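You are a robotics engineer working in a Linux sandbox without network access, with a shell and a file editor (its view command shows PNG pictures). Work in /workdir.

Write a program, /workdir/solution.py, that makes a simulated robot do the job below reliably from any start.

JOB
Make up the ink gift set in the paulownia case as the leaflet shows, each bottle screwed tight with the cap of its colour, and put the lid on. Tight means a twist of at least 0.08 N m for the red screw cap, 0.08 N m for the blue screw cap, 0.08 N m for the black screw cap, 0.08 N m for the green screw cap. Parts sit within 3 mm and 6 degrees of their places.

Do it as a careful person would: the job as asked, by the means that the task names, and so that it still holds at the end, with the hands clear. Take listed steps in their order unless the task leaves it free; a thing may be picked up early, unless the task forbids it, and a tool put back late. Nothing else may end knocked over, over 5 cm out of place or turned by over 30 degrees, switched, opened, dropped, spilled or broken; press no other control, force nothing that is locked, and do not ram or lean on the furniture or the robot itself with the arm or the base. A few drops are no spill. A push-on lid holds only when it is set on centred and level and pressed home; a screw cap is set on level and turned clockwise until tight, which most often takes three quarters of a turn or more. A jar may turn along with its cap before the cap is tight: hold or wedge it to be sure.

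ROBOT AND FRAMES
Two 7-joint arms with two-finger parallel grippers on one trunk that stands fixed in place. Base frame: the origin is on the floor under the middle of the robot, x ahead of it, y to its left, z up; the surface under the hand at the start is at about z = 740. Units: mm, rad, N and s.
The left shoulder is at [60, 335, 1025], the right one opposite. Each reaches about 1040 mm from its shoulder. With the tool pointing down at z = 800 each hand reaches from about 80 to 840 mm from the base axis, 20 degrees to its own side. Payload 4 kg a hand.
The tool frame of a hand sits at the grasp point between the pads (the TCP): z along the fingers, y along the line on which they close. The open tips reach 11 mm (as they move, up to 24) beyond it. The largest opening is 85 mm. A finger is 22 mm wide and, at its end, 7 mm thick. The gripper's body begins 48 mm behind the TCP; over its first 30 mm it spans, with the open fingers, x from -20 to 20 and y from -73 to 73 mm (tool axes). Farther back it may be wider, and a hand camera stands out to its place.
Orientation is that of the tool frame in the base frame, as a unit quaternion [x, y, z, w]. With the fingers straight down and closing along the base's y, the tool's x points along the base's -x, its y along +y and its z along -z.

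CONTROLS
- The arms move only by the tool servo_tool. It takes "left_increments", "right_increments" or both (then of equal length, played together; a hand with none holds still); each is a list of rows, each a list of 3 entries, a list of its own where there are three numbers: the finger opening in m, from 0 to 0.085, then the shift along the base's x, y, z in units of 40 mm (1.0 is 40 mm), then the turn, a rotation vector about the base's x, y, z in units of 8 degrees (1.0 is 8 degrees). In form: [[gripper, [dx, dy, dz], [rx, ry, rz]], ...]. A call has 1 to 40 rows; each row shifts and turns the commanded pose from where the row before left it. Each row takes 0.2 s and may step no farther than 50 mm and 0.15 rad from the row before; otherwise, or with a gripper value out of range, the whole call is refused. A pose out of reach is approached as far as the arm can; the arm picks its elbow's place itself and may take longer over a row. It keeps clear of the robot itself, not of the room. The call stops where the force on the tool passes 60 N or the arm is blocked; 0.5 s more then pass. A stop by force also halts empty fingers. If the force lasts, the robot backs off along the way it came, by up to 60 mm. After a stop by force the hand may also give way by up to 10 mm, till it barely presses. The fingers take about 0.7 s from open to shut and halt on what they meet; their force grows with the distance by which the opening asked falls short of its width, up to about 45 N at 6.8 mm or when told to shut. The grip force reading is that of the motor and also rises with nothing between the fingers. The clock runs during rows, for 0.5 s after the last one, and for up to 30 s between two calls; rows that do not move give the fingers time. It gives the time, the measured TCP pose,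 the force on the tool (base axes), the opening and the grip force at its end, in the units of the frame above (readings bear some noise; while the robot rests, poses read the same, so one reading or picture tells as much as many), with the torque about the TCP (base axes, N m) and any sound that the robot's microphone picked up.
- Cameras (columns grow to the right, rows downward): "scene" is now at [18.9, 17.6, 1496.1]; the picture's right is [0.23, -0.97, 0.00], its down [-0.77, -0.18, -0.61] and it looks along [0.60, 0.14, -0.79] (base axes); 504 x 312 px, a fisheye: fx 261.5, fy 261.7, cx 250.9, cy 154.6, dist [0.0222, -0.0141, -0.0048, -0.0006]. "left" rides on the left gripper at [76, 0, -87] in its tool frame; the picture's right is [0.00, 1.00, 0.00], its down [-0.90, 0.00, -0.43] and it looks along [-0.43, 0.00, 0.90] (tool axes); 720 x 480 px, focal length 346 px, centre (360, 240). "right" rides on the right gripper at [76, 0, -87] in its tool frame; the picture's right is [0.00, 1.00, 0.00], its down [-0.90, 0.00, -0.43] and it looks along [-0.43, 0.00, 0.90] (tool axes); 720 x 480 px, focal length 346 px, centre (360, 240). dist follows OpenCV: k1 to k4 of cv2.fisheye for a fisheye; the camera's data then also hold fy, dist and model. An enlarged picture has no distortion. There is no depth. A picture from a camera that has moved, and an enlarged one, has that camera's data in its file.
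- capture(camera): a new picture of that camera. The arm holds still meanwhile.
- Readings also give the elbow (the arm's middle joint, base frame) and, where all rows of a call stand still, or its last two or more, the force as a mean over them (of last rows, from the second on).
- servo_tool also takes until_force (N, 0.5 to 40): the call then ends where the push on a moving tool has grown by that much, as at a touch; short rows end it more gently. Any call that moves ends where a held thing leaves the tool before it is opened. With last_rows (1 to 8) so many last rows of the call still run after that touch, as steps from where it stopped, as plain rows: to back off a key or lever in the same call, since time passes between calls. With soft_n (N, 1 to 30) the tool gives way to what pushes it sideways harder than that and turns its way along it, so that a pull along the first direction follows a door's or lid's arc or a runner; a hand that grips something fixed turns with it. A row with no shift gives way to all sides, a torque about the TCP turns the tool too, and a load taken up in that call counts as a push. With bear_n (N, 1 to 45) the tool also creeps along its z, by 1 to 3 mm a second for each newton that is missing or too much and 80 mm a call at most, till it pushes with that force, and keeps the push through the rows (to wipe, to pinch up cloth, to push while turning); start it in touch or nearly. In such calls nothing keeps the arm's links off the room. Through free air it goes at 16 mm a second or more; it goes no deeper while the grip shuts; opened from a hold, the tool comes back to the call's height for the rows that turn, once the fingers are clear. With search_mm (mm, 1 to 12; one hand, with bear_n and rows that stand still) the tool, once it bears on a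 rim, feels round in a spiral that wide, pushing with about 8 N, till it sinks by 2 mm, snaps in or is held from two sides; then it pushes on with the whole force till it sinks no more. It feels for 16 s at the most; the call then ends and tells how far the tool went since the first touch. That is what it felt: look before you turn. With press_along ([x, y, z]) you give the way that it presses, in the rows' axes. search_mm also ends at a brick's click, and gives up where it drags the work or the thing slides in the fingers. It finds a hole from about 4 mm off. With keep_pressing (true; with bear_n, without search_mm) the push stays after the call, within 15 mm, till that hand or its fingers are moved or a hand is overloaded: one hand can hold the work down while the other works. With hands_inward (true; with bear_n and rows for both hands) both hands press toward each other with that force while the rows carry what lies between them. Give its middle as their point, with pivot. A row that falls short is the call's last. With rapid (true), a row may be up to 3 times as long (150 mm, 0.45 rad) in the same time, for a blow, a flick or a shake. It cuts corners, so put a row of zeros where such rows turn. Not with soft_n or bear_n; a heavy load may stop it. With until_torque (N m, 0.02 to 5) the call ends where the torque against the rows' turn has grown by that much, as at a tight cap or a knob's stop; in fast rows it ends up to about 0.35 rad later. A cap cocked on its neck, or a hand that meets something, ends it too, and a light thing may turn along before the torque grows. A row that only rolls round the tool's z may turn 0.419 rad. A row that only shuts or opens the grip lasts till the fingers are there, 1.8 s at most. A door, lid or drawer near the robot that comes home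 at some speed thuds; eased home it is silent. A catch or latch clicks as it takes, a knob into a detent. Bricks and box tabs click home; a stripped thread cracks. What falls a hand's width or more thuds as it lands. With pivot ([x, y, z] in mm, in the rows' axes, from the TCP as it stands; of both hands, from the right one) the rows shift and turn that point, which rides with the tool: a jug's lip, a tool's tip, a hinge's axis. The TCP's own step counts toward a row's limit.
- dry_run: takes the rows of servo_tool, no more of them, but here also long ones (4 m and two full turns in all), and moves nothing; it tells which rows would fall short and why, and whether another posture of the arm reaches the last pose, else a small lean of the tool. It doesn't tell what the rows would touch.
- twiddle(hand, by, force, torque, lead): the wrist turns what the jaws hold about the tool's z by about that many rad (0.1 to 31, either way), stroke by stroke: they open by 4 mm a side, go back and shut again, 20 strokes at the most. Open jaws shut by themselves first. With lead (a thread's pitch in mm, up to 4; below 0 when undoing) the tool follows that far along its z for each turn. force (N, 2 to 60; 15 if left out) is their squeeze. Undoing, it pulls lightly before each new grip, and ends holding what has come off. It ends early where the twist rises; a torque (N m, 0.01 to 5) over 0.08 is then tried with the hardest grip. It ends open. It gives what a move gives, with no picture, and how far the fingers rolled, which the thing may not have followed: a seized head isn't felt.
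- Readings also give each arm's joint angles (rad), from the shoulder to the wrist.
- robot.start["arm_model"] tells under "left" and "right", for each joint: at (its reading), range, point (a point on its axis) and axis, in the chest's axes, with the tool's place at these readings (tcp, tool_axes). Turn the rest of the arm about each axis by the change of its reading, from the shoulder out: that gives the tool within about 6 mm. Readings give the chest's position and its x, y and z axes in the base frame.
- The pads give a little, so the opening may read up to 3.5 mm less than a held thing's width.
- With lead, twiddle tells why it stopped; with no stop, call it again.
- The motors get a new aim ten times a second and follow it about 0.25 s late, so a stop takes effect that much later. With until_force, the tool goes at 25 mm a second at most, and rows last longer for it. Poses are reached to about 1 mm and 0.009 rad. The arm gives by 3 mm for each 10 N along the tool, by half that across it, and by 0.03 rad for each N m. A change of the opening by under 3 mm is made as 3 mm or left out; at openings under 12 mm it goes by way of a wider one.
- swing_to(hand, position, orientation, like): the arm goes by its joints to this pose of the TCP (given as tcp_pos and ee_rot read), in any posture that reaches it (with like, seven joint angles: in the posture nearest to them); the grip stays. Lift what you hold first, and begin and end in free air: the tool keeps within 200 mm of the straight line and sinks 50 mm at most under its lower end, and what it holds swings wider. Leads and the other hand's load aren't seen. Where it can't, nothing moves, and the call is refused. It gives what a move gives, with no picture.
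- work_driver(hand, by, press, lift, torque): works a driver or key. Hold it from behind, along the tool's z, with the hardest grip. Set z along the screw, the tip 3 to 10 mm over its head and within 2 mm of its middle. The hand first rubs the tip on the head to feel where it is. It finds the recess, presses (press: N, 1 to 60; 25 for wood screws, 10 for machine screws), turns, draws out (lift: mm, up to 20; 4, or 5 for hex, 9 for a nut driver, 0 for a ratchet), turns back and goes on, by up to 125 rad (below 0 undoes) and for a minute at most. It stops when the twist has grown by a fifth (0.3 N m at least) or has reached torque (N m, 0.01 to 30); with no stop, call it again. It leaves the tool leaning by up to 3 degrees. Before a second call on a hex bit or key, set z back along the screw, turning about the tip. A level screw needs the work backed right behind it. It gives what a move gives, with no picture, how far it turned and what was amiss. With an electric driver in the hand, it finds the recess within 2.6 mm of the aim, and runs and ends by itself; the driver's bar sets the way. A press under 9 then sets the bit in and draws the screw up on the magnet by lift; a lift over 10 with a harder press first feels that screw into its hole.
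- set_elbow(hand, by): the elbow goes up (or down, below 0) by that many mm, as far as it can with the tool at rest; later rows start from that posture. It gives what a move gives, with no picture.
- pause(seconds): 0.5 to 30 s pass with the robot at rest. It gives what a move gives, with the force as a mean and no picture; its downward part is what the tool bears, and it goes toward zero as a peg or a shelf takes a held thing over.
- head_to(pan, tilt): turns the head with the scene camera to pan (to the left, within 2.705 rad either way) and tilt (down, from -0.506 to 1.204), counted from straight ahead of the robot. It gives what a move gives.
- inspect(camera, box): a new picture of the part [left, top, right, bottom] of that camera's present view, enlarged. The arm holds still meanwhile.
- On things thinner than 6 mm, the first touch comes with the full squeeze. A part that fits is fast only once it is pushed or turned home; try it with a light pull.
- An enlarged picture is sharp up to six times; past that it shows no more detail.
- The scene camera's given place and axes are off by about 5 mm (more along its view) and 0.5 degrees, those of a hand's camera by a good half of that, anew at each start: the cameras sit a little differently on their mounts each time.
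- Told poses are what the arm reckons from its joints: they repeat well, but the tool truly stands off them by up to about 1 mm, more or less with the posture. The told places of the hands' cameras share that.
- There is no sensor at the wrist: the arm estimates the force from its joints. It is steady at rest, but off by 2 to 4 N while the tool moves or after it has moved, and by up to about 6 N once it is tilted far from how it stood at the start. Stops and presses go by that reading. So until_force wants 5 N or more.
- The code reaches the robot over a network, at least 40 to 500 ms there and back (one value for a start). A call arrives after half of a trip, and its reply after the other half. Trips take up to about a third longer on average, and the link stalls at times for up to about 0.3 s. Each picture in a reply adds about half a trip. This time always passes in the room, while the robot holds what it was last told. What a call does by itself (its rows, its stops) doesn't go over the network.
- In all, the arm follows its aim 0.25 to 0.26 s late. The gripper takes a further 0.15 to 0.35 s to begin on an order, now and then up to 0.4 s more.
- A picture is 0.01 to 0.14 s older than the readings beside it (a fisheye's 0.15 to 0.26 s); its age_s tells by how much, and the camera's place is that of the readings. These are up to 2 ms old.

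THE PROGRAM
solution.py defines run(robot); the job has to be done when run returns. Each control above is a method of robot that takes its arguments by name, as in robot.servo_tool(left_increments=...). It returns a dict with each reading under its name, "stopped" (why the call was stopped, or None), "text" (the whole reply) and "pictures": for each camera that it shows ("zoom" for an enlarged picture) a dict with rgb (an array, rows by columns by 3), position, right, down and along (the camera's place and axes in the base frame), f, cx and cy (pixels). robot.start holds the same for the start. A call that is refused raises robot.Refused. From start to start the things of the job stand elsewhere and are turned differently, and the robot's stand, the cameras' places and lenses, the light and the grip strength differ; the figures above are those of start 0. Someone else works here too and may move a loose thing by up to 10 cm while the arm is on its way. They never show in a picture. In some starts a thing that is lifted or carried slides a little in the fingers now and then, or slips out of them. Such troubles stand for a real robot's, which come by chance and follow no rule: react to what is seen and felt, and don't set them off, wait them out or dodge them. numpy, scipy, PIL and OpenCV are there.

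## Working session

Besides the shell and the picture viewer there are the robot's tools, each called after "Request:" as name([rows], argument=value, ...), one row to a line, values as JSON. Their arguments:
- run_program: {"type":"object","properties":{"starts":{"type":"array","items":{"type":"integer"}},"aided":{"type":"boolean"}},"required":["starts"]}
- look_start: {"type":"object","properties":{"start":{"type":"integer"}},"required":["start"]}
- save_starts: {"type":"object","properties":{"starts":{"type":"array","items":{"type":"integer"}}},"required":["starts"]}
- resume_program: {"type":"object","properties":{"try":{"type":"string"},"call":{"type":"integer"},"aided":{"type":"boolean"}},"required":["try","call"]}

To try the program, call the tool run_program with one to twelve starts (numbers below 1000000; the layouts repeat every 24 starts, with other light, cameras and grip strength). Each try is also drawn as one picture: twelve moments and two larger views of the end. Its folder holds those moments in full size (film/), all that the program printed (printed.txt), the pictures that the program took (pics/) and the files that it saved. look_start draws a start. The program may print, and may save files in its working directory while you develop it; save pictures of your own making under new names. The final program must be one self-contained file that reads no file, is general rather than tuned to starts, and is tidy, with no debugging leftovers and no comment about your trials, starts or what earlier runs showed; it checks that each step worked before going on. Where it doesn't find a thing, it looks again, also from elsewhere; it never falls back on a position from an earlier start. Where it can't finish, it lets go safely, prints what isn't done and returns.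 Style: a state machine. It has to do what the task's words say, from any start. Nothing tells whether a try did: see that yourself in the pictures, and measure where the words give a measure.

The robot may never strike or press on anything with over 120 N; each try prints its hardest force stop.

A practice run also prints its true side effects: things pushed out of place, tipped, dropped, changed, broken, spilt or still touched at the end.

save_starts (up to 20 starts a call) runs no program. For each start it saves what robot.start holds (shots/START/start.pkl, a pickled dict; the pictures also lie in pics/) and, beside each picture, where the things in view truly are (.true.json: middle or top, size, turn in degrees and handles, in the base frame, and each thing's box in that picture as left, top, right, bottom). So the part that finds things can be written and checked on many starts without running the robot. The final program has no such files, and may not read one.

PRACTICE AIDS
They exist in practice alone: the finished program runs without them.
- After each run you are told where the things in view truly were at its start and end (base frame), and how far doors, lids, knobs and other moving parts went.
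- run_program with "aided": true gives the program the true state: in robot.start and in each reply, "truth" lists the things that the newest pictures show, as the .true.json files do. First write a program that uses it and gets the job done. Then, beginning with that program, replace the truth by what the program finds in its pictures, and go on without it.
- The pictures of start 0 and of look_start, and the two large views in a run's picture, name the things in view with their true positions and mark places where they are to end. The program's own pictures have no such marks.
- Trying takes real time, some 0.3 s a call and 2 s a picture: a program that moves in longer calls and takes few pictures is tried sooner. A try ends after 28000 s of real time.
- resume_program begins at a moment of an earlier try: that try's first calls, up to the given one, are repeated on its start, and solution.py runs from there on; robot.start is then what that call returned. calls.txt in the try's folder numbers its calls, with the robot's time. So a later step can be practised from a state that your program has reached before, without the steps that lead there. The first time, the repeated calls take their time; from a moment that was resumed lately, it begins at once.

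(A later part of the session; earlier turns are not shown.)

```bash
cd /workdir; cat src/70_job.py
```

```text
# ---------------------------------------------------------------- the job

State = enum.Enum("State", "SURVEY CALIBRATE CHOOSE FIND "
                           "GRASP STAGE PRESENT ALIGN INSERT RELEASE CHECK PRESS PINCH "
                           "SCREW BRACE REGRIP UNSCREW "
                           "SEARCH SWEEP EXAMINE NUDGE HAND_OVER FIND_CASE FINISH DONE")
PATIENCE = 10    # how often a state may come up for one part
HOVER = 10.0     # gap under a part that waits over its place
LEAD = 3.0       # of the bottles' thread, for each turn
TWIST = 0.28     # N m at which a cap counts as tight, well above both the need and the noise
SEATED = 2.5     # how high a part may stand and be taken as home
PECKS = ((0, 0), (0, 0), (1, 0), (-1, 0), (0, 1), (0, -1))
PEN_ON_REST = frame((10.3, 0, 13))
PEN_ON_BED = (45, 14, 12)  # how far off its place the pen can be while it lies on its bed
SLIDES = (  # by how much better it has to fit that a part has slid in the fingers, and how far
    (0.0, slack((0.8, 1, 0.7), (0.3, 0.3, 2))),
    (0.06, slack((6, 1, 6), (0.3, 5, 6))),
    (0.12, slack((10, 1, 10), (0.3, 25, 10))),
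)


class Job:
    """The state machine. Each state is a method that returns the next state."""

    def __init__(self, robot):
        self.robot = robot
        self.hands = left, right = Hand(robot, "left"), Hand(robot, "right")
        left.other, right.other = right, left
        self.head = Head(robot, self.hands)
        self.scene = Scene()
        self.visits = collections.Counter()
        self.last = None    # the state before the present one
        self.hand = None    # the working hand
        self.holder = None  # the other one while it holds the case down; else it is parked
        self.part = None    # the part whose turn it is
        self.hold = None    # its pose in the tool frame while it is held
        self.target = None  # its place in the case, as the working hand reckons it
        self.tight = 0      # in how many grips running a cap has been felt tight

    def run(self, state=State.SURVEY):
        while state is not State.DONE:
            self.visits[state] += 1
            trace("state", self, state)
            if self.visits[state] > PATIENCE:
                print(f"Giving up: {state.name} keeps failing.")
                state = State.DONE if state is State.FINISH else State.FINISH
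                continue
            present = state
            try:
                state = getattr(self, state.name.lower())()
            except Slip:
                print(f"The {self.part.name} slipped out of the fingers during {state.name}.")
                trace("note", "SLIP", self.hand.pose @ self.hold)
                self.part.pose, self.hold = self.hand.pose @ self.hold, None
                state = State.EXAMINE
            except CaseMoved:
                print("The case isn't seen where it stood.")
                state = State.FIND_CASE
            except (Blocked, ValueError, self.robot.Refused) as trouble:
                print(f"{state.name} was interrupted: {trouble!r}")
                trace("note", "INTERRUPTED", repr(trouble))
            self.last = present
        missing = [part.name for part in self.scene.parts if not part.packed]
        print("Not done: " + ", ".join(missing) if missing else "The gift set is made up.")

    # ------------------------------------------------------------ states: getting to know the scene

    def survey(self):
        """Clears the head's view and finds the case."""
        self.use(None)
        view = self.head.look(np.array([570, 0, TABLE]), 720)
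        for table_map in itertools.chain([TableMap(view)], self.tour()):
            if self.scene.locate(self.scene.case, [table_map]):
                self.scene.orient(self.scene.case, [table_map.view])
                return State.CALIBRATE
        return State.FINISH

    def calibrate(self):
        """Finds how the three cameras sit, from their views of the case; then maps the table."""
        case = self.scene.case
        for hand in self.hands[::-1]:
            self.use(hand)
            views = []
            for yaw in np.arange(4) * 90 * DEG * hand.side:
                self.travel(viewpoint(hand, case.position, yaw, 150))
                views.append(hand.look())
            error, pose, share = calibrate(views, case.pose)
            trace("note", "calibrated", error, pose, share)
            if share < 0.85:
                return State.SURVEY
            hand.camera_error, case.pose = error, pose
        self.use(None)
        view = self.head.look(case.position, 330)
        seen, share = fit(case.shape, case.pose, [view], slack((22, 22, 8), (0.5, 0.5, 1.5)))
        trace("note", "head", share)
        if share < 0.75:
            return State.SURVEY
        self.head.camera_error = inverse(view.told) @ case.pose @ inverse(seen) @ view.pose
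        self.scene.survey(self.overview())
        return State.CHOOSE

    def choose(self):
        """Takes up the next part of the leaflet."""
        self.visits.clear()
        self.tight = 0
        self.part = next((part for part in self.scene.parts if not part.packed), None)
        return State.FIND if self.part else State.FINISH

    def find(self):
        """Measures the part from above with the nearer hand's camera."""
        scene, part, stand = self.scene, self.part, self.stand()
        if stand.pose is None:
            return State.SEARCH
        hand = self.use_nearer(stand.position)
        yaw = hand.bearing(pointing_down(stand.position, 0)) + hand.side * 0.3
        if stand.kind.sides == 2:
            yaw += wrap(yaw_of(stand.pose) + np.pi / 2 - yaw, np.pi)
        self.travel(viewpoint(hand, stand.position, yaw), grip=85)
        view = hand.look()
        located = part.kind not in DIVIDERS and scene.locate(stand, [TableMap(view)])
        if not (located or scene.refine(stand, view, level_slack(8, 3))):
            return State.SEARCH
        self.tell_ends([view])
        if part.kind is PEN:
            part.pose = max((stand.pose @ turn @ PEN_ON_REST for turn in (np.eye(4), HALF_TURN)),
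                            key=lambda pose: glint_fit(view, pose, slack((2, 1, 0), 0.6))[1])
        return State.GRASP

    # ------------------------------------------------------------ states: packing a part

    def grasp(self):
        grasp = firm = plan_grasp(self.scene, self.hands, self.part)
        if firm is None and self.last in (State.EXAMINE, State.NUDGE):
            brush = 2 if self.visits[State.NUDGE] else 0
            grasp = plan_pluck(self.scene, self.use_nearer(self.part.position), self.part, brush)
        if grasp is None:
            return State.NUDGE if self.last is State.EXAMINE else State.EXAMINE
        trace("note", "grasp", grasp.hand.name, grasp.tool[:3, 3], heading(grasp.tool) / DEG,
              lean_of(grasp.tool) @ grasp.tool[:3, :3] / DEG, grasp.direct)
        hand = self.use(grasp.hand)
        if not self.take(grasp):
            return (State.NUDGE, State.SEARCH, State.EXAMINE, State.SEARCH)[self.visits[State.GRASP] % 4]
        shallow = (inverse(hand.pose) @ grasp.tool)[2, 3] > max(4.5, grasp.depth / 2)
        hand.move(shifted(hand.aim, 20 * UP), pace=8)
        if firm and self.askew():
            return State.HAND_OVER
        return State.PRESENT if grasp.direct and not shallow else State.STAGE

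    def stage(self):
        """Sets the part down where it can be gripped better."""
        self.set_down()
        return State.FIND if tilt_of(self.part.pose) < FALLEN and self.part.kind.width > 10 else State.EXAMINE

    def present(self):
        """Holds the part over the case with its front to the head's camera, and measures the grip."""
        part, hand = self.part, self.hand
        self.target = self.scene.case.pose @ part.place
        if part.kind in (SHORT_DIVIDER, BOTTLE, CAP, CUP):
            turn = np.pi - heading(self.tool_at(0))
            if part.kind.sides:
                turn -= wrap(turn, 2 * np.pi / part.kind.sides)
            self.hold = self.hold @ upright(0, 0, 0, -turn)
        if part.kind is SHORT_DIVIDER:
            self.target = shifted(self.target, (-120, 0, 20)) @ upright(0, 0, 0, -hand.side * 115 * DEG)
        tried = []
        for _ in range(part.kind.sides or 1):
            self.travel(self.tool_at(part.kind.entry + 2 * HOVER))
            view = self.sight(SLIDES)
            evidence = front_evidence(view, part.kind, hand.pose @ self.hold)
            trace("note", "front", float(evidence))
            if evidence > 0:
                return State.ALIGN
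            tried.append((evidence, self.hold))
            self.hold = self.hold @ upright(0, 0, 0, 2 * np.pi / part.kind.sides)
        self.hold = max(tried, key=lambda trial: trial[0])[1]
        return State.ALIGN

    def align(self):
        """Measures once more from just over the place. What has tipped too far is gripped anew."""
        part, hand = self.part, self.hand
        goal = self.tool_at(part.kind.entry + HOVER)
        if self.askew(1.5 * DEG if part.kind is CAP else FALLEN):
            return State.STAGE
        if abs(wrap(heading(goal) - heading(hand.aim))) > 0.5:
            self.travel(goal)
        else:
            hand.move(goal, pace=12, rest=2)
        self.sight(SLIDES[:1 if part.kind is SHORT_DIVIDER else 2])
        return State.INSERT

    def insert(self):
        kind, hand = self.part.kind, self.hand
        if self.enter():
            if kind is CAP:
                return State.SCREW
            hand.move(self.tool_at(kind.drop or -3), pace=6, until_force=15)
            trace("where", "down")
            if kind is LID or kind.drop + SEATED < self.height() < kind.entry - 15:
                self.bear(28)
                trace("where", "pushed")
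                self.bear(0)
            if self.height() < kind.drop + 4:
                return State.RELEASE
        hand.move(shifted(hand.pose, (kind.entry + HOVER - self.height()) * UP), pace=4)
        if kind is CAP and self.visits[State.EXAMINE] and self.visits[State.INSERT] % 3 == 2:
            self.hold = self.hold @ frame(2 * kind.shape.middle(), (np.pi, 0, 0))  # it fell on its back
            hand.move(shifted(hand.aim, 30 * UP), pace=12)
            return State.HAND_OVER
        return State.STAGE if kind.width > 10 and self.visits[State.INSERT] % 2 == 0 else State.PRESENT

    def release(self):
        self.let_go(8)
        return State.CHECK

    def check(self):
        """Looks whether the part sits in its place."""
        part, hand, scene = self.part, self.hand, self.scene
        self.target = scene.case.pose @ part.place
        self.travel(viewpoint(hand, self.target[:3, 3], np.pi, 150), grip=85)
        views = self.views()
        if part.kind is LID:
            on = scene.refine(part, views[0], slack(4, 2), self.target)
            return State.PRESS if on and self.last is not State.PRESS else State.EXAMINE
        self.anchor(views, [(part.shape, self.target)])
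        if part.kind is PEN:
            return self.check_pen(views[0])
        others = scene.solids(part)
        _, seated_share = fit(part.shape, self.target, views, slack(1.2, 1.5), others=others)
        trace("seated", views, part, self.target, _, seated_share, others)
        pose, share = fit(part.shape, shifted(self.target, 9 * UP), views,
                          slack((1.2, 1.2, 12), (1, 4, 1.5)), others=others)
        trace("seated", views, part, self.target, pose, share, others)
        raised = pose[2, 3] - self.target[2, 3]
        if part.kind is CAP:
            part.pose = shifted(self.target, max(raised, -1) * UP)
            if self.tight < 2:
                return State.REGRIP if self.holder else State.BRACE
        if seated_share > 0.6 and (raised < SEATED or share < seated_share + 0.07):
            return self.pack()
        return State.PRESS if self.last is not State.PRESS or self.visits[State.PRESS] % 2 else State.EXAMINE

    def check_pen(self, view):
        """The glass shows differently from each place, so it is measured from three."""
        hand, views = self.hand, [view]
        for step in (25, -50):
            hand.move(hand.pulled_in(shifted(hand.aim, step * self.target[:3, 0])), pace=12, rest=2)
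            views.append(hand.look())
        pose, merit = pen_fit(views, self.target, slack(PEN_ON_BED, 7))
        trace("note", "pen", inverse(self.target) @ pose, merit)
        trace("truth")
        if merit < 0.15:
            return State.EXAMINE
        self.part.pose, off = pose, inverse(self.target) @ pose
        middle, limits = (0, (1.3, 3, 4)) if self.visits[State.PINCH] < 4 else (NIB_ROOM, (3.1, 3.1, 6))
        errors = np.abs([off[0, 3] - middle, off[1, 3], yaw_of(off) / DEG])
        return self.pack() if (errors < limits).all() else State.PINCH

    def press(self):
        """Presses the part home with the finger tips, and feels how high it then stands."""
        part, hand = self.part, self.hand
        grip, gaps = 30 if part.kind is CUP else 0, []
        height = part.shape.hull()[:, 2].max() + finger_reach(grip)
        for spot in {LONG_DIVIDER: (0, -100, 100), BED: (-22, 100, -100)}.get(part.kind, (0,)):
            top = pointing_down(carry(self.target, (spot, 0, height)), np.pi)
            self.travel(shifted(top, 35 * UP), grip)
            hand.move(shifted(top, -22 * UP), pace=5, until_force=35)
            gaps.append(hand.pose[2, 3] - top[2, 3])
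            hand.move(shifted(top, 35 * UP), pace=12)
        trace("note", "pressed", gaps)
        if max(np.abs(gaps[-2:])) < SEATED:
            return self.pack()
        return State.UNSCREW if part.kind is CAP else State.CHECK

    def pinch(self):
        """Takes the pen up at the bed's finger gap, to lay it anew.

        Even when nearly shut, the fingers have to feel their way in between the wall and the long divider.
        """
        hand, along = self.hand, (inverse(self.target) @ self.part.pose)[0, 3]
        tool = self.target @ usual_grip(PEN, *PEN.spots, 0)[0]
        self.travel(shifted(tool, 40 * UP), grip=9)
        hand.move_exactly(shifted(tool, 22 * UP))
        for aside in (0, -1.2, 1.2, -2.4, 2.4):
            trial = shifted(tool, self.target[:3, :2] @ (np.clip(along / 5, -2, 2), aside))
            hand.move(shifted(trial, 22 * UP), shifted(trial, 5.5 * UP), pace=3, rest=2)
            trace("note", "on pen", inverse(tool) @ hand.pose, hand.force, hand.opening)
            if hand.pose[2, 3] < tool[2, 3] + 8.5:
                if not hand.close_on(PEN.width + 1.5):
                    break
                trace("note", "on pen", inverse(tool) @ hand.pose, hand.force, hand.opening)
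                self.hold = inverse(hand.pose) @ self.target @ frame((along, 0, 0))
                hand.move(shifted(hand.aim, 15 * UP), pace=5)
                return State.INSERT
            hand.move(shifted(trial, 22 * UP), pace=6, rest=1)
        hand.let_go(16)
        return State.CHECK
< truncated lines 297-365 >
...elf.scene.survey(maps)
        if not (standing and self.visits[State.SEARCH] % 2) and self.scene.spot(self.stand(), maps):
            return State.EXAMINE
        return State.FIND if standing else State.SWEEP

    def sweep(self):
        """Looks for the part all over the table with the hands' cameras."""
        for table_map in self.tour():
            if self.scene.spot(self.stand(), [table_map]) and (state := self.examine()) is not State.SEARCH:
                return state
        return State.SEARCH if self.visits[State.SWEEP] < 2 else State.FINISH

    def examine(self):
        """Looks from several sides at where the part is thought to be, to see how it lies."""
        part, spot = self.part, self.part.position
        hand, views = self.use_nearer(spot), []
        for winding in (4.6, 2.5, 0.4):
            yaw = hand.bearing(pointing_down(spot, 0)) + hand.side * winding
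            self.travel(viewpoint(hand, spot, yaw), grip=85)
            views.append(hand.look())
        trace("examine_extra", self, views)
        part.stand = None
        if not self.scene.examine(part, [TableMap(view) for view in views]):
            return State.SEARCH
        self.tell_ends(views)
        off = inverse(self.scene.case.pose @ part.place) @ part.pose
        limits = PEN_ON_BED if part.kind is PEN else (5, 5, max(part.kind.entry - 12, 9))
        in_place = (np.abs(off[:3, 3]) < limits).all() and tilt_of(off) < 10 * DEG
        front_known = self.visits[State.ALIGN] or part.kind not in (BOTTLE, LONG_DIVIDER)
        return State.CHECK if in_place and front_known and self.last is not State.CHECK else State.GRASP

    def nudge(self):
        """Pushes a part that leaves the fingers no room out into the open."""
        hand, tool, shift = plan_nudge(self.scene, self.hands, self.part)
        if hand is None:
            return State.GRASP if self.visits[State.NUDGE] == 1 else State.SEARCH
        trace("note", "nudge", hand.name, tool, shift)
        self.use(hand)
        self.travel(shifted(tool, 50 * UP), grip=0)
        hand.move_exactly(shifted(tool, 40 * UP))
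        if hand.move(tool, pace=8, until_force=12):
            hand.move(shifted(tool, shift), pace=5, until_force=12)
        self.part.pose = shifted(self.part.pose, (hand.pose - tool)[:3, 3] * (1, 1, 0))
        hand.move(shifted(hand.aim, -5 * unit(shift)), pace=5)
        return State.EXAMINE

    def hand_over(self):
        """Passes a part that had fallen over to the other hand, which takes it the right way up."""
        giver = self.use(self.hand)
        offer, grasp = plan_handover(self.scene, giver, self.part, self.hold)
        if grasp is None or not self.askew():
            return State.STAGE
        trace("note", "handover", giver.posture(offer), grasp.hand.posture(grasp.tool))
        self.travel(offer)
        self.part.pose = offer @ self.hold
        taken = self.take(grasp)
        if taken:
            giver.let_go(giver.width + FINGER_ROOM, 60)
        self.use(self.hand)
        return State.PRESENT if taken and grasp.direct else State.STAGE

    def find_case(self):
        """Takes the hand out of the head's view, and looks for the case."""
        hand = self.use(self.hand)
        self.travel(shifted(hand.aim, (380, 380 * hand.side, TABLE + 150) - hand.aim[:3, 3]))
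        self.part.pose = None if self.hold is None else hand.pose @ self.hold
        found = self.scene.locate_case([TableMap(self.head.look(self.scene.case.position, 620))])
        self.part.pose = self.scene.case.pose @ self.part.place
        if not found:
            return State.FIND_CASE
        trace("note", "case", self.scene.case.pose)
        return State.CHECK if self.hold is None else State.PRESENT

    def finish(self):
        """Lets go of what is still held, in its place or on the table, and clears the hands."""
        if self.hold is not None:
            off = carry(inverse(self.scene.case.pose @ self.part.place), (self.hand.pose @ self.hold)[:3, 3])
            if norm(off) < self.part.kind.entry:
                self.let_go(8)
            else:
                self.set_down()
        self.use(None)
        return State.DONE

    # ------------------------------------------------------------ moving

    def use(self, hand):
        """Makes this the working hand, with the other one parked."""
        if self.holder:
            holder, self.holder = self.holder, None
            holder.move(shifted(holder.aim, 45 * UP), pace=12, rest=2)
            holder.aim = holder.pose.copy()
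        for other in sorted(self.hands, key=lambda other: -other.side * other.pose[1, 3]):
            if other is not hand:
                other.park()
        self.hand = hand
        return hand

    def use_nearer(self, point):
        return self.use(min(self.hands, key=lambda hand: norm(hand.shoulder - point)))

    def travel(self, goal, grip=None, hand=None):
        """Takes a hand, else the working one, to the goal: over the things and round the leaflet."""
        hand = hand or self.hand
        hand.grip = hand.grip if grip is None else grip
        hold = self.hold if hand is self.hand else None
        bodies = [(hand_shape(hand.grip), np.eye(4)), *([] if hold is None else [(self.part.shape, hold)])]
        below = max(pose[2, 3] - carry(pose @ offset, shape.hull())[:, 2].min()
                    for pose in hand.route(goal, TABLE)[::4] for shape, offset in bodies)
        leaflet = [thing for thing in self.scene.others() if thing.kind is LEAFLET]
        for route in bent_routes(self.scene, hand, hand.route(goal, CARRY_HEIGHT + below), self.part, hold):
            if all(clearance(shape, pose @ offset, leaflet) > 15
                   for pose in route[2:-3] for shape, offset in bodies):
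                break
        hand.follow(route, ROW_SHIFT if hold is None else 30)

    def take(self, grasp):
        """Looks at the part once more from close by, and grips it. Tells whether it is held."""
        hand, stand, offered = grasp.hand, self.stand(), grasp.hand.other.loaded
        planned = stand.pose
        near = hand.pulled_in(grasp.tool @ frame((0, 0, -grasp.depth - 30)))
        self.travel(near, grasp.width + grasp.room, hand)
        if not (self.scene.refine(stand, hand.look(), slack(4, 6) if offered else level_slack(3, 2)) or offered):
            return False
        tool = stand.pose @ inverse(planned) @ grasp.tool
        run_up, leeway = (3, 5.5) if grasp.room == FINGER_ROOM else (28, 11)
        hand.move_exactly(hand.pulled_in(tool @ frame((0, 0, -grasp.depth - run_up))))
        if not hand.move(tool, pace=8, rest=2, until_force=12):
            hand.move(hand.pose @ frame((0, 0, -0.5)), pace=4, rest=1)
        if not ((inverse(hand.pose) @ tool)[2, 3] < min(leeway, grasp.depth - 2) and hand.close_on(grasp.width)):
            trace("note", "NOT TAKEN", hand.opening, hand.force, inverse(hand.pose) @ tool)
            hand.let_go(grasp.width + grasp.room, grasp.depth + 10)
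            return False
        off = inverse(hand.pose) @ tool
        trace("note", "closed", hand.opening, hand.force, off)
        self.hand, self.hold = hand, frame(off[:3, 3] * (1, 0, 1), rotvec_of(off) * (0, 1, 0)) @ grasp.hold
        return True

    def take_cap(self, yaw):
        tool, hold = usual_grip(CAP, 0, yaw - yaw_of(self.part.pose))
        return self.take(Grasp(self.hand, self.part.pose @ tool, hold, CAP.width, CAP.depth()))

    def let_go(self, room):
        hand = self.hand
        self.part.pose, self.hold = hand.pose @ self.hold, None
        hand.let_go(hand.width + room)

    def set_down(self):
        """Sets the held part on a free spot, as nearly upright as the hand may lean for it."""
        pose = pointing_down((0, 0, 0), heading(self.hand.aim)) @ self.hold
        righting = min(tilt_of(pose), 30 * DEG) if tilt_of(pose) < 60 * DEG else 0
        spot = free_spot(self.scene, self.part, frame(rotvec=unit(np.cross(pose[:3, 2], UP)) * righting) @ pose)
        tool = spot @ inverse(self.hold)
        self.travel(shifted(tool, 40 * UP))
        self.hand.move(shifted(tool, -6 * UP), pace=4, until_force=7)
        trace("note", "staged", self.hand.pose @ self.hold, self.hand.force)
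        self.let_go(FINGER_ROOM)

    def bear(self, depth):
        """Aims that far below where the tool is held up; the arm's give makes 1.2 N of each mm."""
        hand = self.hand
        deeper = depth - (hand.pose[2, 3] - hand.aim[2, 3])
        hand.move(shifted(hand.aim, deeper * (hand.inward(hand.aim[:3, 3]) / 15 - UP)), pace=4, rest=2)

    def helix(self, turn):
        """Poses that turn the held cap clockwise by that angle, following the thread."""
        aim = self.hand.aim
        return [shifted(turned(aim, -angle * UP, (aim @ self.hold)[:3, 3]), -angle / (2 * np.pi) * LEAD * UP)
                for angle in np.linspace(0, turn, int(abs(turn) / 0.07) + 2)[1:]]

    def tool_at(self, height):
        """The tool pose that holds the part so high over its place."""
        return shifted(self.target, height * UP) @ inverse(self.hold)

    def askew(self, limit=FALLEN):
        return tilt_of(DOWN @ self.hold) > limit

    def height(self):
        """How far the highest corner of the held part is above where it belongs."""
        hull = self.part.shape.hull()
        return (carry(inverse(self.target) @ self.hand.pose @ self.hold, hull) - hull)[:, 2].max()

    def enter(self):
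        """Tries the place, and then spots around it, until the part goes in."""
        hand, above = self.hand, self.part.kind.entry + 3
        hand.move_exactly(self.tool_at(above), 5)
        for miss in PECKS:
            hand.move(shifted(self.tool_at(above), (*miss, 0)), pace=4)
            if self.dip(np.r_[miss, 0]):
                return True
            if self.askew():
                break
            hand.make_up_error()
        return False

    def dip(self, miss):
        """Lowers the part bit by bit until it is well in, with one wiggle where it is held up."""
        hand, kind = self.hand, self.part.kind
        enough, wiggled = max(kind.entry - 6, kind.drop + 2.5), False
        for _ in range(8):
            goal = max(min(self.height(), kind.entry) - 3.5, kind.drop)
            hand.move(shifted(self.tool_at(goal), miss), pace=2, rest=2)
            if kind in (LONG_DIVIDER, BED, LID):
                self.sight(SLIDES[:2])
            trace("where", "dip")
            if self.height() > max(goal + 1.5, enough):
                if wiggled:
                    break
                self.wiggle(shifted(hand.aim, (hand.pose[2, 3] - hand.aim[2, 3] - 1.5) * UP), 1.1)
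                wiggled = True
                trace("where", "wiggled")
            if self.height() <= enough:
                return True
        return False

    def wiggle(self, tool, radius):
        """Rubs the part round in small circles, turning it a little to and fro."""
        poses = []
        twist = radius / max(norm(self.part.shape.hull()[:, :2]).max(), 40)
        for angle in np.arange(16) * np.pi / 4:
            pose = shifted(tool, radius * np.array([np.cos(angle), np.sin(angle), 0]))
            poses.append(turned(pose, UP * twist * np.sin(1.5 * angle), pose[:3, 3]))
        self.hand.play(poses + [tool] * 3)

    # ------------------------------------------------------------ measuring

    def stand(self):
        """What is looked for to find the part: the glass pen is found by its rest."""
        return self.part.stand or self.part

    def overview(self):
        return [TableMap(self.head.look(np.array([570, y, TABLE]), 720)) for y in (350, -350, 0)]

    def tour(self):
        """Yields maps from each hand's camera, taken all over its side of the table."""
        for hand, (x, y) in itertools.product(self.hands, ((400, 400), (400, 100), (660, 100), (660, 400))):
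            self.use(hand)
            self.travel(viewpoint(hand, np.array([x, y * hand.side, TABLE]), np.pi, 230), grip=85)
            yield TableMap(hand.look())

    def tell_ends(self, views):
        """Settles which way round the bed, the lid or a fallen divider lies."""
        part = self.part
        flat = part.kind in DIVIDERS and abs(part.pose[2, 1]) > 0.97
        if flat and sum(chamfer_evidence(view, part.shape, part.pose) for view in views) < -0.25:
            part.pose = part.pose @ UPSIDE_DOWN
        if part.kind is BED:
            self.scene.orient(part, views)
        if part.kind is LID and sum(brand_evidence(view, part.pose) for view in views) < 0:
            part.pose = part.pose @ HALF_TURN

    def views(self):
        """Pictures of the case from the working hand and from the head."""
        return self.hand.look(), self.head.look(self.scene.case.position + 30 * UP, 335)

    def anchor(self, views, held):
        """Measures the case, in the end by the first view alone, and sets the other views by it."""
        case, pivot = self.scene.case, self.hand.pose
        others = [*self.scene.solids(case, self.part), *held]
        rough, share = fit(case.shape, case.pose, views, slack((7, 7, 1.5), (0.2, 0.2, 4)), pivot, others)
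        trace("note", "rough", float(share))
        if share < 0.55:
            raise CaseMoved
        here, share = fit(case.shape, rough, views[:1], slack(1.5, (0.2, 0.2, 0.5)), pivot, others)
        trace("anchor", views[0], case, here, share, others, pivot)
        for view in views[1:]:
            register(view, case.shape, here, others)
        ends = borne_out([Match(views[-1], CASE_ENDS, here, 2, others)], here)
        trace("note", "ends", float(ends))
        if ends < 0.6:
            raise CaseMoved
        self.target = here @ self.part.place
        self.scene.move_case(here)

    def sight(self, slides):
        """Measures the case and how the part sits in the fingers. Gives the head's view."""
        part, hand = self.part, self.hand
        pose, pads = hand.pose @ self.hold, hand.pose @ frame((0, 0, 15))
        views = self.views()
        if part.kind is not LID:
            self.anchor(views, [(part.shape, pose)])
        others = self.scene.solids(part)
        if part.kind is not PEN:
            fits = []
            for rank, (doubt, play) in enumerate(slides):
                tipping = 0.05 if part.kind is CAP and rank < 2 else 1
                spinning = 1 if part.kind is BOTTLE else 0.1
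                seen, share = fit(part.shape, pose, views, play * (1, 1, 1, 1, tipping, spinning), pads, others)
                trace("inhand", views, part, pose, seen, share, others, pads)
                fits.append((seen, share - doubt))
            pose = max(fits, key=lambda result: result[1])[0]
            self.hold = inverse(hand.pose) @ pose
        if part.kind is LID and self.height() > LID.entry - 2:
            register(views[1], part.shape, pose, others)
            self.anchor(views[1:], [(part.shape, pose)])
        return views[1]


def run(robot):
    Job(robot).run()
```

```bash
cd /workdir; cat src/60_plan.py src/20_things.py
```

```text
# ---------------------------------------------------------------- planning

CARRY_HEIGHT = TABLE + 72
MEETING_HEIGHT = TABLE + 170
STAGING = (430.0, 0.0)
PINCH = 6.0
FINGER_ROOM = 16.0
FALLEN = 35 * DEG
LEANS = sorted(grid(spread(24, 3), spread(14, 1)) * DEG, key=lambda lean: norm(lean * (1, 4)))


@dataclasses.dataclass
class Grasp:
    hand: Hand
    tool: np.ndarray      # the tool as the fingers close
    hold: np.ndarray      # the thing in the tool frame once it is lifted
    width: float          # between the pads
    depth: float          # how far the thing reaches in between the fingers
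    direct: bool = False  # whether the thing can go into the case without a new grip
    room: float = FINGER_ROOM  # by how much the fingers open wider than the thing

    def no_deeper_than(self, depth):
        back = frame((0, 0, min(depth - self.depth, 0)))
        return dataclasses.replace(self, tool=self.tool @ back, hold=inverse(back) @ self.hold,
                                   depth=min(depth, self.depth))


def clearance(shape, pose, things):
    """The gap between a shape and the nearest of the things."""
    if not things:
        return np.inf
    corners = carry(pose, shape.hull())
    edges = np.vstack([carry(thing.pose, np.vstack([thing.shape.points, thing.shape.hull()])) for thing in things])
    return min(shape.distance(carry(inverse(pose), edges)).min(),
               *(thing.shape.distance(carry(inverse(thing.pose), corners)).min() for thing in things))


def leaned_into_reach(hand, tool, about):
    """The pose, leaned about a point toward the shoulder until the arm reaches it."""
    axis = np.cross(UP, hand.inward(about))
    for degrees in range(0, 42, 2):
        pose = turned(tool, axis * degrees * DEG, about)
        if hand.overreach(pose) <= 0:
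            break
    return hand.pulled_in(pose)


def viewpoint(hand, point, yaw, height=175.0):
    """A tool pose from which the camera sees the point clear of the fingers."""
    tool = pointing_down((*point[:2], TABLE + height), yaw) @ frame((20, 0, 0))
    return leaned_into_reach(hand, tool, point)


def usual_grip(kind, spot, yaw, pitch=0.0, roll=0.0):
    """The tool in the frame of a thing as it takes it from above, and the thing in the tool once lifted."""
    pinch = pointing_down((spot, 0, kind.tips + PINCH + 11 * (abs(pitch) + abs(roll))), yaw)
    pitched = frame(rotvec=(0, pitch, 0)) @ frame((0, 0, PINCH - finger_reach(kind.width)))
    return pinch @ frame(rotvec=(roll, 0, 0)) @ pitched, inverse(pinch @ pitched)


def usual_places(kind):
    return itertools.product(kind.spots, np.arange(0, 360, 180 if kind.sides == 2 else 15) * DEG)


def reaches_place(hand, thing, hold, case):
    return hand.overreach(shifted(case @ thing.place, (thing.kind.entry + 8) * UP) @ inverse(hold)) <= 0


def grasps_at(hand, thing, spot, yaw, case):
    """The grasp with the least lean that the hand reaches; for a long thing also one that reaches its place."""
    kind, grasps = thing.kind, []
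    for pitch, roll in LEANS:
        tool, hold = usual_grip(kind, spot, yaw, pitch, roll)
        short_by = hand.overreach(shifted(thing.pose @ tool, 20 * UP))
        if short_by > 130 and not (pitch or roll):
            break
        if short_by > 0:
            continue
        reaches = reaches_place(hand, thing, hold, case)
        if reaches or not grasps:
            steady = kind.width < 15 or bool(grasps) or not (pitch or roll)
            grasps.append(Grasp(hand, thing.pose @ tool, hold, kind.width, kind.depth(), reaches and steady))
        if reaches or kind not in (LONG_DIVIDER, BED, PEN, LID):
            break
    return grasps


def grasps_across(hand, thing, waist):
    """Grasps from above at a waist of a thing that has fallen over."""
    hull, middle = thing.shape.hull(), carry(thing.pose, waist)
    height = middle[2] - carry(thing.pose, hull)[:, 2].min()
    yaws = np.arange(0, 360, 90 if thing.kind.sides else 10) * DEG
    axes = [*np.c_[np.cos(yaws), np.sin(yaws), 0 * yaws], *([UP, -UP] if thing.kind.sides == 2 else [])]
    for axis, pitch in itertools.product(axes, spread(24, 6) * DEG):
        width, across = np.ptp(hull @ axis), thing.pose[:3, :3] @ axis
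        if width > 60 or abs(across[2]) > np.sin(FALLEN):
            continue
        across[2] *= abs(across[2]) > 0.15
        turn = axes_from(across, -UP) @ frame(rotvec=(0, pitch, 0))
        bite = min(PINCH, height - 1 - np.abs(turn[2, :2]) @ (11, width / 2 + 15))
        tool = frame(middle) @ turn @ frame((0, 0, bite - finger_reach(width)))
        if bite > -2 and hand.overreach(shifted(tool, 20 * UP)) <= 0:
            hold = inverse(tool) @ thing.pose
            squaring = np.cross(hold[:3, :3] @ axis, (0, 1, 0))
            yield Grasp(hand, tool, turned(hold, squaring, carry(hold, waist)), width, bite + min(height, 30))


def plan_grasp(scene, hands, thing):
    """The grasp that keeps clear of the neighbours, leans least and needs no second grip."""
    kind, fallen = thing.kind, tilt_of(thing.pose) > FALLEN
    neighbours = scene.others(thing, thing.stand, scene.rack if kind in DIVIDERS and not fallen else None)
    usual = (grasp for hand in hands for spot, yaw in usual_places(kind) if not fallen
             for grasp in grasps_at(hand, thing, spot, yaw, scene.case.pose))
    makeshift = (grasp for hand in hands for waist in kind.waists for grasp in grasps_across(hand, thing, waist))

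    def gap(grasp, room=FINGER_ROOM):
        return clearance(hand_shape(grasp.width + room), grasp.tool, neighbours)

    def cost(grasp):
        roll, pitch, _ = lean_of(grasp.tool) @ grasp.tool[:3, :3] / DEG
        *_, elbow, _, bend, last_joint = grasp.hand.posture(grasp.tool)
        return (max(0.0, 12 - gap(grasp)) ** 2 / 8 + abs(grasp.hold[0, 3]) / 50
                + abs(pitch) / 4 + abs(roll) + (0 if grasp.direct else 30 if kind.width < 10 else 7)
                + grasp.hand.overreach(grasp.tool) / 100 + 50 * (elbow > 2.6 or bend > 2)
                + abs(last_joint - (0 if kind.sides == 2 else 2.4)) / 10 + (abs(last_joint) > 2.9))

    for grasps in (usual, makeshift):
        for grasp, room in itertools.product(sorted(grasps, key=cost), (FINGER_ROOM, FINGER_ROOM / 2)):
            if gap(grasp, room) > room / 4 - 2 and (not fallen or any(second_grips(kind, grasp.hold, grasp.width))):
                return dataclasses.replace(grasp, room=room)
    return None


def plan_pluck(scene, hand, thing, brush):
    """A shallow grasp that just lifts a hemmed-in thing out. The fingers may brush past others by that much.

    It aims a little deeper than there is room, so that the tips come to rest on what is in their way.
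    """
    neighbours, room, plans = scene.others(thing), FINGER_ROOM / 2, []
    body, middle = thing.shape.filling(2), thing.shape.middle()
    upper_end = np.copysign(0.9 * body[:, 0].max(), thing.pose[2, 0])
    for along in np.linspace(0, upper_end, 4 if thing.kind.sides else 1):
        for deep in grasps_across(hand, thing, middle + (along, 0, 0)):
            if abs(carry(deep.hold, middle)[1]) > 1:
                continue
            beside, _, ahead = carry(deep.hold, body).T
            deep.depth, deep.room = finger_reach(deep.width) - ahead[np.abs(beside) < 9].min(), room
            awkward = 2 * norm(lean_of(deep.tool)) + abs(along) / 100 + abs(hand.posture(deep.tool)[6]) / 50
            for bite in (3, 4, 6, 9, 13):
                grasp = deep.no_deeper_than(bite)
                gap = min(clearance(hand_shape(deep.width + wider), grasp.tool, neighbours) for wider in (0, room))
                if gap > -brush and grasp.depth > 2:
                    plans.append((min(gap, 1.5) + np.log(grasp.depth) - awkward, deep.no_deeper_than(bite + 4)))
    return max(plans, key=lambda plan: plan[0], default=(0, None))[1]


def plan_nudge(scene, hands, thing):
    """A push with shut fingers that brings a hemmed-in thing out into the open, as (hand, tool, shift)."""
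    relief, fingers = Relief(scene.solids(thing)), gripper_shape(2).filling(8) * (1.15, 1, 1)
    middle = carry(thing.pose, thing.shape.middle())
    body = carry(thing.pose, thing.shape.filling(5)) - middle
    level = max(body[:, 2].min(), TABLE - middle[2]) + 2 + finger_reach(0)
    plans = []
    for yaw, aside in grid(yaw_of(thing.pose) + np.arange(0, 360, 5) * DEG, (0, -8, 8)):
        pushing = upright(*middle, yaw)
        ahead, across, _ = (body @ pushing[:3, :3]).T
        behind = ahead[np.abs(across - aside) < 14].min(initial=0) - 16
        tool = pushing @ pointing_down((behind, aside, level), np.pi / 2)
        shifts = np.arange(0, 170, 5)[:, None] * pushing[:3, 0]
        gaps = relief.gaps(np.vstack([carry(tool, fingers), middle + body / 3]) + shifts[:, None]).min(1)
        for hand, shift in itertools.product(hands, shifts[np.minimum.accumulate(gaps) > 0][6:]):
            if max(hand.overreach(shifted(tool, 50 * UP + end)) for end in (0, shift)) <= 0:
                merit = min(relief.room(middle + shift), 55) - norm(shift) / 10 - abs(aside) / 4
                plans.append((merit - norm(middle + shift - (*STAGING, TABLE)) / 20, hand, tool, shift))
    return max(plans, key=lambda plan: plan[0], default=[None] * 4)[1:]


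def second_grips(kind, held, width):
    """The usual grips for which a hand that holds the thing so leaves room, as (merit, hold)."""
    in_the_way, shape = hand_shape(width + 8).filling(8), hand_shape(kind.width + FINGER_ROOM)
    for (spot, yaw), shallower in itertools.product(usual_places(kind), (0, 4, 8)):
        hold = frame((0, 0, shallower)) @ usual_grip(kind, spot, yaw)[1]
        gap = shape.distance(carry(hold @ inverse(held), in_the_way)).min()
        if gap > 1.8:
            yield min(gap, 8) - 2 * shallower, hold


def plan_handover(scene, giver, thing, held):
    """Where one hand offers a thing that it holds anyhow, and how the other takes it in the usual grip."""
    kind, taker, giving = thing.kind, giver.other, inverse(held)
    meeting = np.r_[free_spot(scene, thing, np.eye(4))[:2, 3].clip((420, -60), (500, 60)), MEETING_HEIGHT]
    plans = []
    for merit, hold in second_grips(kind, held, giver.width):
        taking = inverse(hold)
        both_hands = giving[:3] + taking[:3]
        level = axes_from(giver.side * (taking - giving)[:3, 2], 0.05 * giving[:3, 0] - both_hands[:, 2])
        pose = frame(meeting) @ inverse(level)
        direct = kind in DIVIDERS and merit > 0 and reaches_place(taker, thing, hold, scene.case.pose)
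        plans.append((merit - abs(taker.posture(pose @ taking)[6]) / 10, pose @ giving,
                      Grasp(taker, pose @ taking, hold, kind.width, kind.depth(), direct)))
    return max(plans, key=lambda plan: plan[0], default=[None] * 3)[1:]


def free_spot(scene, thing, turn):
    """A pose on the bare table, within easy reach of both hands, to set a thing down turned so."""
    turn = frame(rotvec=rotvec_of(turn))
    level = TABLE - carry(turn, thing.shape.hull())[:, 2].min()
    poses = [shifted(turn, place) for place in grid(range(290, 480, 20), spread(200, 20), [level])]
    return max(poses, key=lambda pose: min(clearance(thing.shape, pose, scene.others(thing)), 50)
               - norm(pose[:2, 3] - STAGING) / 20)


def bent_routes(scene, hand, route, thing, hold):
    """Yields the route bent sideways, the best first: short, and over bare table in case a held thing falls."""
    *poses, goal = route
    share = np.linspace(0, 1, len(poses))
    bends = grid(*[spread(300, 100)] * 4).reshape(-1, 2, 2)
    shifts = 3 * np.c_[share * (1 - share) ** 2, share ** 2 * (1 - share)] @ bends
    paths = np.array(poses)[:, :2, 3] + shifts
    risks = 5.0 * ((paths[..., 0] < 300) | (np.abs(paths[..., 1]) > 540) | (norm(paths - hand.shoulder[:2]) > 710))
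    if hold is not None:
        length, width, _ = np.ptp(thing.shape.hull(), axis=0)
        spine = grid(spread(max(length - width, 0) / 2, 50), [0], [0])
        under = np.array([carry(pose @ hold, spine)[:, :2] for pose in poses]) + shifts[:, :, None]
        clutter = np.vstack([carry(other.pose, other.shape.filling(15)) for other in scene.others(thing)])
        gaps = cKDTree(clutter[:, :2]).query(under, distance_upper_bound=100)[0].min(2) - width / 2
        risks += np.clip(1 - gaps / 30, 0, 1)
    costs = (norm(np.diff(paths, axis=1)) * (1 + 2.5 * (risks[:, 1:] + risks[:, :-1]))).sum(1)
    costs += norm(bends).sum(1) / 20
    for nearer in (-600, 200, 400, 600):
        best = np.where(bends[:, :, 0].sum(1) <= -nearer, costs, np.inf).argmin()
        yield [hand.pulled_in(shifted(pose, (*shift, 0))) for pose, shift in zip(poses, shifts[best])] + [goal]


# ---------------------------------------------------------------- the things (mm)
# Each has its origin in the middle of its foot and its length along x.

TABLE = 740.0
FLOOR, LEDGE, RIM = 5.0, 28.0, 36.0
CELL_Y, LONG_GROOVE_Y, BED_Y = -20.0, 4.5, 24.5
CELLS = (-98.0, -49.0, 0.0, 49.0, 98.0)
GROOVES = (-73.5, -24.5, 24.5, 73.5)
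PEN_AXIS = 4.0
NIB_ROOM = 0.75  # the pen is laid so far off the middle of its groove, to leave its nib room to settle
PALE, WALNUT = ("pale wood", "shaded pale wood", "white"), ("walnut", "shaded walnut")


def both(half, middle=0.0):
    return (middle - half, middle + half)


def case_shape(dividers=0):
    """The case with so many short dividers in it; they show best where it stands lengthwise."""
    shape = Shape().box(both(130), both(52), (0, FLOOR)).rectangle(both(130), both(52), 0, (20, 8))
    shape.rectangle(both(130), both(52), LEDGE, (30, 14)).posts(both(130), both(52), (0, LEDGE), 4)
    shape.rectangle(both(125), both(47), RIM, (30, 14)).rectangle(both(120), both(42), RIM, (30, 14))
    for sign in (-1, 1):
        for length, width, height in ((125, 47, RIM), (130, 52, LEDGE)):
            shape.box(both(length), (sign * 42, sign * width), (0, height))
            shape.box((sign * 120, sign * length), both(width), (0, height))
    shape.posts(both(120), both(2.8, LONG_GROOVE_Y), (12, RIM), 4)
    for groove, cell in zip(GROOVES, CELLS):
        shape.posts(both(2.8, groove), [-42], (12, RIM), 3).ring(8.9, FLOOR, 16, cell, -16)
    for groove in GROOVES[:dividers]:
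        xs, ys = both(2.5, groove), both(22, CELL_Y)
        shape.box(xs, ys, (FLOOR, FLOOR + 30)).rectangle(xs, ys, FLOOR + 30, (0, 8))
    return shape


def case_ends():
    """The edges that tell where the case stands lengthwise."""
    return Shape().box(both(130), both(52), (0, LEDGE), (0, 7, 10)).box(both(125), both(47), (0, RIM))


def divider_shape(half, count, grooves=()):
    shape = Shape().box(both(half), both(2.5), (0, 30)).posts(both(half), both(2.5), (2, 30), 12)
    shape.rectangle(both(half), both(2.5), 30, (count, 6)).rectangle(both(half), both(2.5), 2, (0, 6))
    shape.rectangle(both(half - 2), both(2.5), 0, (count, 0))
    for groove in grooves:
        shape.posts(both(2.8, groove), [-2.5], (0, 30), 4)
    return shape


def bed_shape():
    shape = Shape().box(both(119), both(16.5), (0, 12))
    shape.rectangle(both(119), both(16.5), 0, (20, 4)).posts(both(119), both(16.5), (0, 24), 4)
    shape.rectangle((-8, 22), both(16.5), 12, (6, 0)).posts((-8, 22), both(16.5), (12, 24), 2)
    for sign, gap in ((-1, -8), (1, 22)):
        shape.rectangle((gap, sign * 119), both(16.5), 24, (16, 8))
        shape.rectangle((gap, sign * 82), both(6.5), 24, (10, 3))
        shape.box((gap, sign * 119), both(16.5), (0, 24))
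    return shape


def rest_shape():
    shape = Shape().box(both(60), both(16), (0, 5)).rectangle(both(48), both(16), 5, (20, 0))
    for along, across in itertools.product((-1, 1), repeat=2):
        xs, ys = (along * 48, along * 60), (across * 5.7, across * 16)
        shape.box(xs, ys, (0, 18)).rectangle(xs, ys, 18, (3, 3))
    return shape.posts(both(60), both(16), (0, 18), 3)


def bottle_shape():
    body, shoulder = both(21.3), both(17.7)
    shape = Shape().box(body, body, (1.3, 31.8), (10, 10, 4)).box(shoulder, shoulder, (0, 35.2))
    return shape.rectangle(shoulder, shoulder, 35.2, (10, 10)).ring(8.4, 50, 36).cylinder(10, (35, 49.9))


def cup_shape():
    shape = Shape().ring(20.9, 47.8, 36).ring(18.5, 47.8, 36).ring(21, 36, 24).ring(21, 40.3, 24)
    return shape.ring(19.5, 1.8, 24).cylinder(21, (8, 47.5), 8).cylinder(18, (0, 8))


def leaflet_shape():
    """Its leaning face, as steps."""
    shape = Shape()
    for height in range(0, 280, 20):
        shape.line((-215, height / 2, height), (215, height / 2, height), 30)
        shape.box(both(220), both(9, height / 2), (max(height - 20, 0), height + 5))
    return shape


def lid_shape():
    shape = Shape().box(both(130), both(52), (0, 38), (30, 14, 5))
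    return shape.box(both(45), both(8), (38, 52), (16, 4, 3))


@dataclasses.dataclass(eq=False)
class Kind:
    """What a sort of thing looks like and how it is handled."""

    shape: Shape
    sides: int = 2            # yaws in a full turn at which its outline is the same; 0 if round
    width: float = 0.0        # between the pads
    tips: float = 0.0         # height of the finger tips over its foot in a grip
    spots: tuple = (0.0,)     # where along its length it may be gripped
    entry: float = 31.0       # height over its place at which it meets the case
    drop: float = 0.0         # height over its place at which the fingers have no more room
    marks: tuple = ()         # pieces of it that show well, as (shape, colours other than its own)
    waists: tuple = ((0, 0, 15),)  # where it is gripped when it has fallen over or is hemmed in

    def depth(self):
        return self.shape.hull()[:, 2].max() - self.tips

    def yaws(self):
        return np.arange(0, 360 / self.sides, 3 * self.sides) * DEG if self.sides else np.zeros(1)


CASE, CASE_ENDS = Kind(case_shape()), case_ends()
LEAFLET, LEAFLET_FOOT = Kind(leaflet_shape()), Kind(Shape().box(both(210), (0, 30), (0, 40)))
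RACK = Kind(Shape().box(both(131.5), both(46), (0, 17), (30, 12, 3)))
REST = Kind(rest_shape())
LONG_DIVIDER = Kind(divider_shape(122, 44, GROOVES), width=5, tips=14,
                    waists=grid((-108, -80, -49, 49, 80, 108), [0], [15]))
SHORT_DIVIDER = Kind(divider_shape(24, 28), width=5, tips=14)
BED = Kind(bed_shape(), width=33, tips=16, spots=(-22, 36), drop=16,
           waists=grid((-100, -70, -40, 40, 70, 100), [0], [12]))
PEN = Kind(Shape().box(both(79), both(4), (0, 8)), width=7, tips=-4, spots=(7 + NIB_ROOM,), entry=17, drop=9,
           marks=((Shape().box(both(77), both(1), both(1, PEN_AXIS)), None),),
           waists=grid((-35, -15, 7, 25), [0], [PEN_AXIS]))
BOTTLE = Kind(bottle_shape(), sides=4, width=20, tips=36.5,
              marks=((bottle_shape(), None), (Shape().cylinder(8, (42, 50)), None)))
CAP = Kind(Shape().ring(12.1, 15.8, 48).ring(12.4, 0, 32).ring(10, 0, 48).cylinder(12.4, (0, 15.5), 4),
           sides=0, width=25, tips=3, entry=12, drop=6, waists=((0, 0, -2),))
CUP = Kind(cup_shape(), sides=0, width=42, tips=34)
LID = Kind(lid_shape(), width=16, tips=40, entry=8,
           marks=((lid_shape(), None), (Shape().box(both(45), both(8), (38, 52)), WALNUT)))
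DIVIDERS = (LONG_DIVIDER, SHORT_DIVIDER)
UPSIDE_DOWN = frame((0, 0, 30), (0, np.pi, 0))  # leaves a divider the same but for its chamfered foot


@dataclasses.dataclass(eq=False)
class Thing:
    name: str
    kind: Kind
    colours: tuple
    place: np.ndarray = None  # where it belongs, in the frame of the case
    pose: np.ndarray = None   # where it was last seen
    packed: bool = False
    stand: "Thing" = None     # what it is found by, as long as it lies on that

    @property
    def shape(self):
        return self.kind.shape

    @property
    def position(self):
        return self.pose[:3, 3]


def parts_in_order():
    """The parts in the order of the leaflet."""
    inks = [("red", "wine"), ("blue",), ("black",), ("green",)]
    return [
        Thing("long divider", LONG_DIVIDER, WALNUT, upright(0, LONG_GROOVE_Y, FLOOR)),
        *(Thing(f"short divider {number}", SHORT_DIVIDER, WALNUT, upright(x, CELL_Y, FLOOR, 90 * DEG))
          for number, x in enumerate(GROOVES, 1)),
        Thing("pen bed", BED, ("wine", "red"), upright(0, BED_Y, FLOOR)),
        Thing("pen", PEN, (), upright(-NIB_ROOM, BED_Y, FLOOR + 18)),
        *(Thing(f"{ink[0]} bottle", BOTTLE, ink, upright(x, CELL_Y, FLOOR)) for ink, x in zip(inks, CELLS)),
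        *(Thing(f"{ink[0]} cap", CAP, ink, upright(x, CELL_Y, FLOOR + 38.5)) for ink, x in zip(inks, CELLS)),
        Thing("cup", CUP, ("white",), upright(CELLS[-1], CELL_Y, FLOOR)),
        Thing("lid", LID, PALE, upright(0, 0, LEDGE)),
    ]


def finger_reach(opening):
    """How far the finger tips stand beyond the TCP."""
    return float(np.interp(opening, (0, 12, 25, 43, 60, 85), (23.8, 24.1, 23.6, 21.8, 18.7, 11.0)))


def gripper_shape(opening):
    """The gripper in the tool frame."""
    shape, half, tip = Shape(), opening / 2, finger_reach(opening)
    for sign in (-1, 1):
        shape.box(both(11), (sign * half, sign * (half + 7)), (tip - 7, tip))
        shape.box(both(11), (sign * half, sign * (half + 13.5)), (tip - 40, tip - 6))
        shape.box(both(11), (sign * half, sign * (half + 24)), (tip - 40, tip - 29))
        shape.box(both(15), (sign * half / 2, sign * (half + 33)), (tip - 55, tip - 40))
        shape.box(both(14), (0, sign * (half / 2 + 50)), (tip - 95, tip - 55))
        shape.box(both(19), (0, sign * (half / 2 + 30)), (tip - 72, tip - 45))
    return shape.box(both(20), both(42), (-90, -48))


def hand_shape(opening):
    """The gripper with its camera and the wrist."""
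    return gripper_shape(opening).box((45, 105), both(50), (-135, -80)).cylinder(46, (-350, -75))
```

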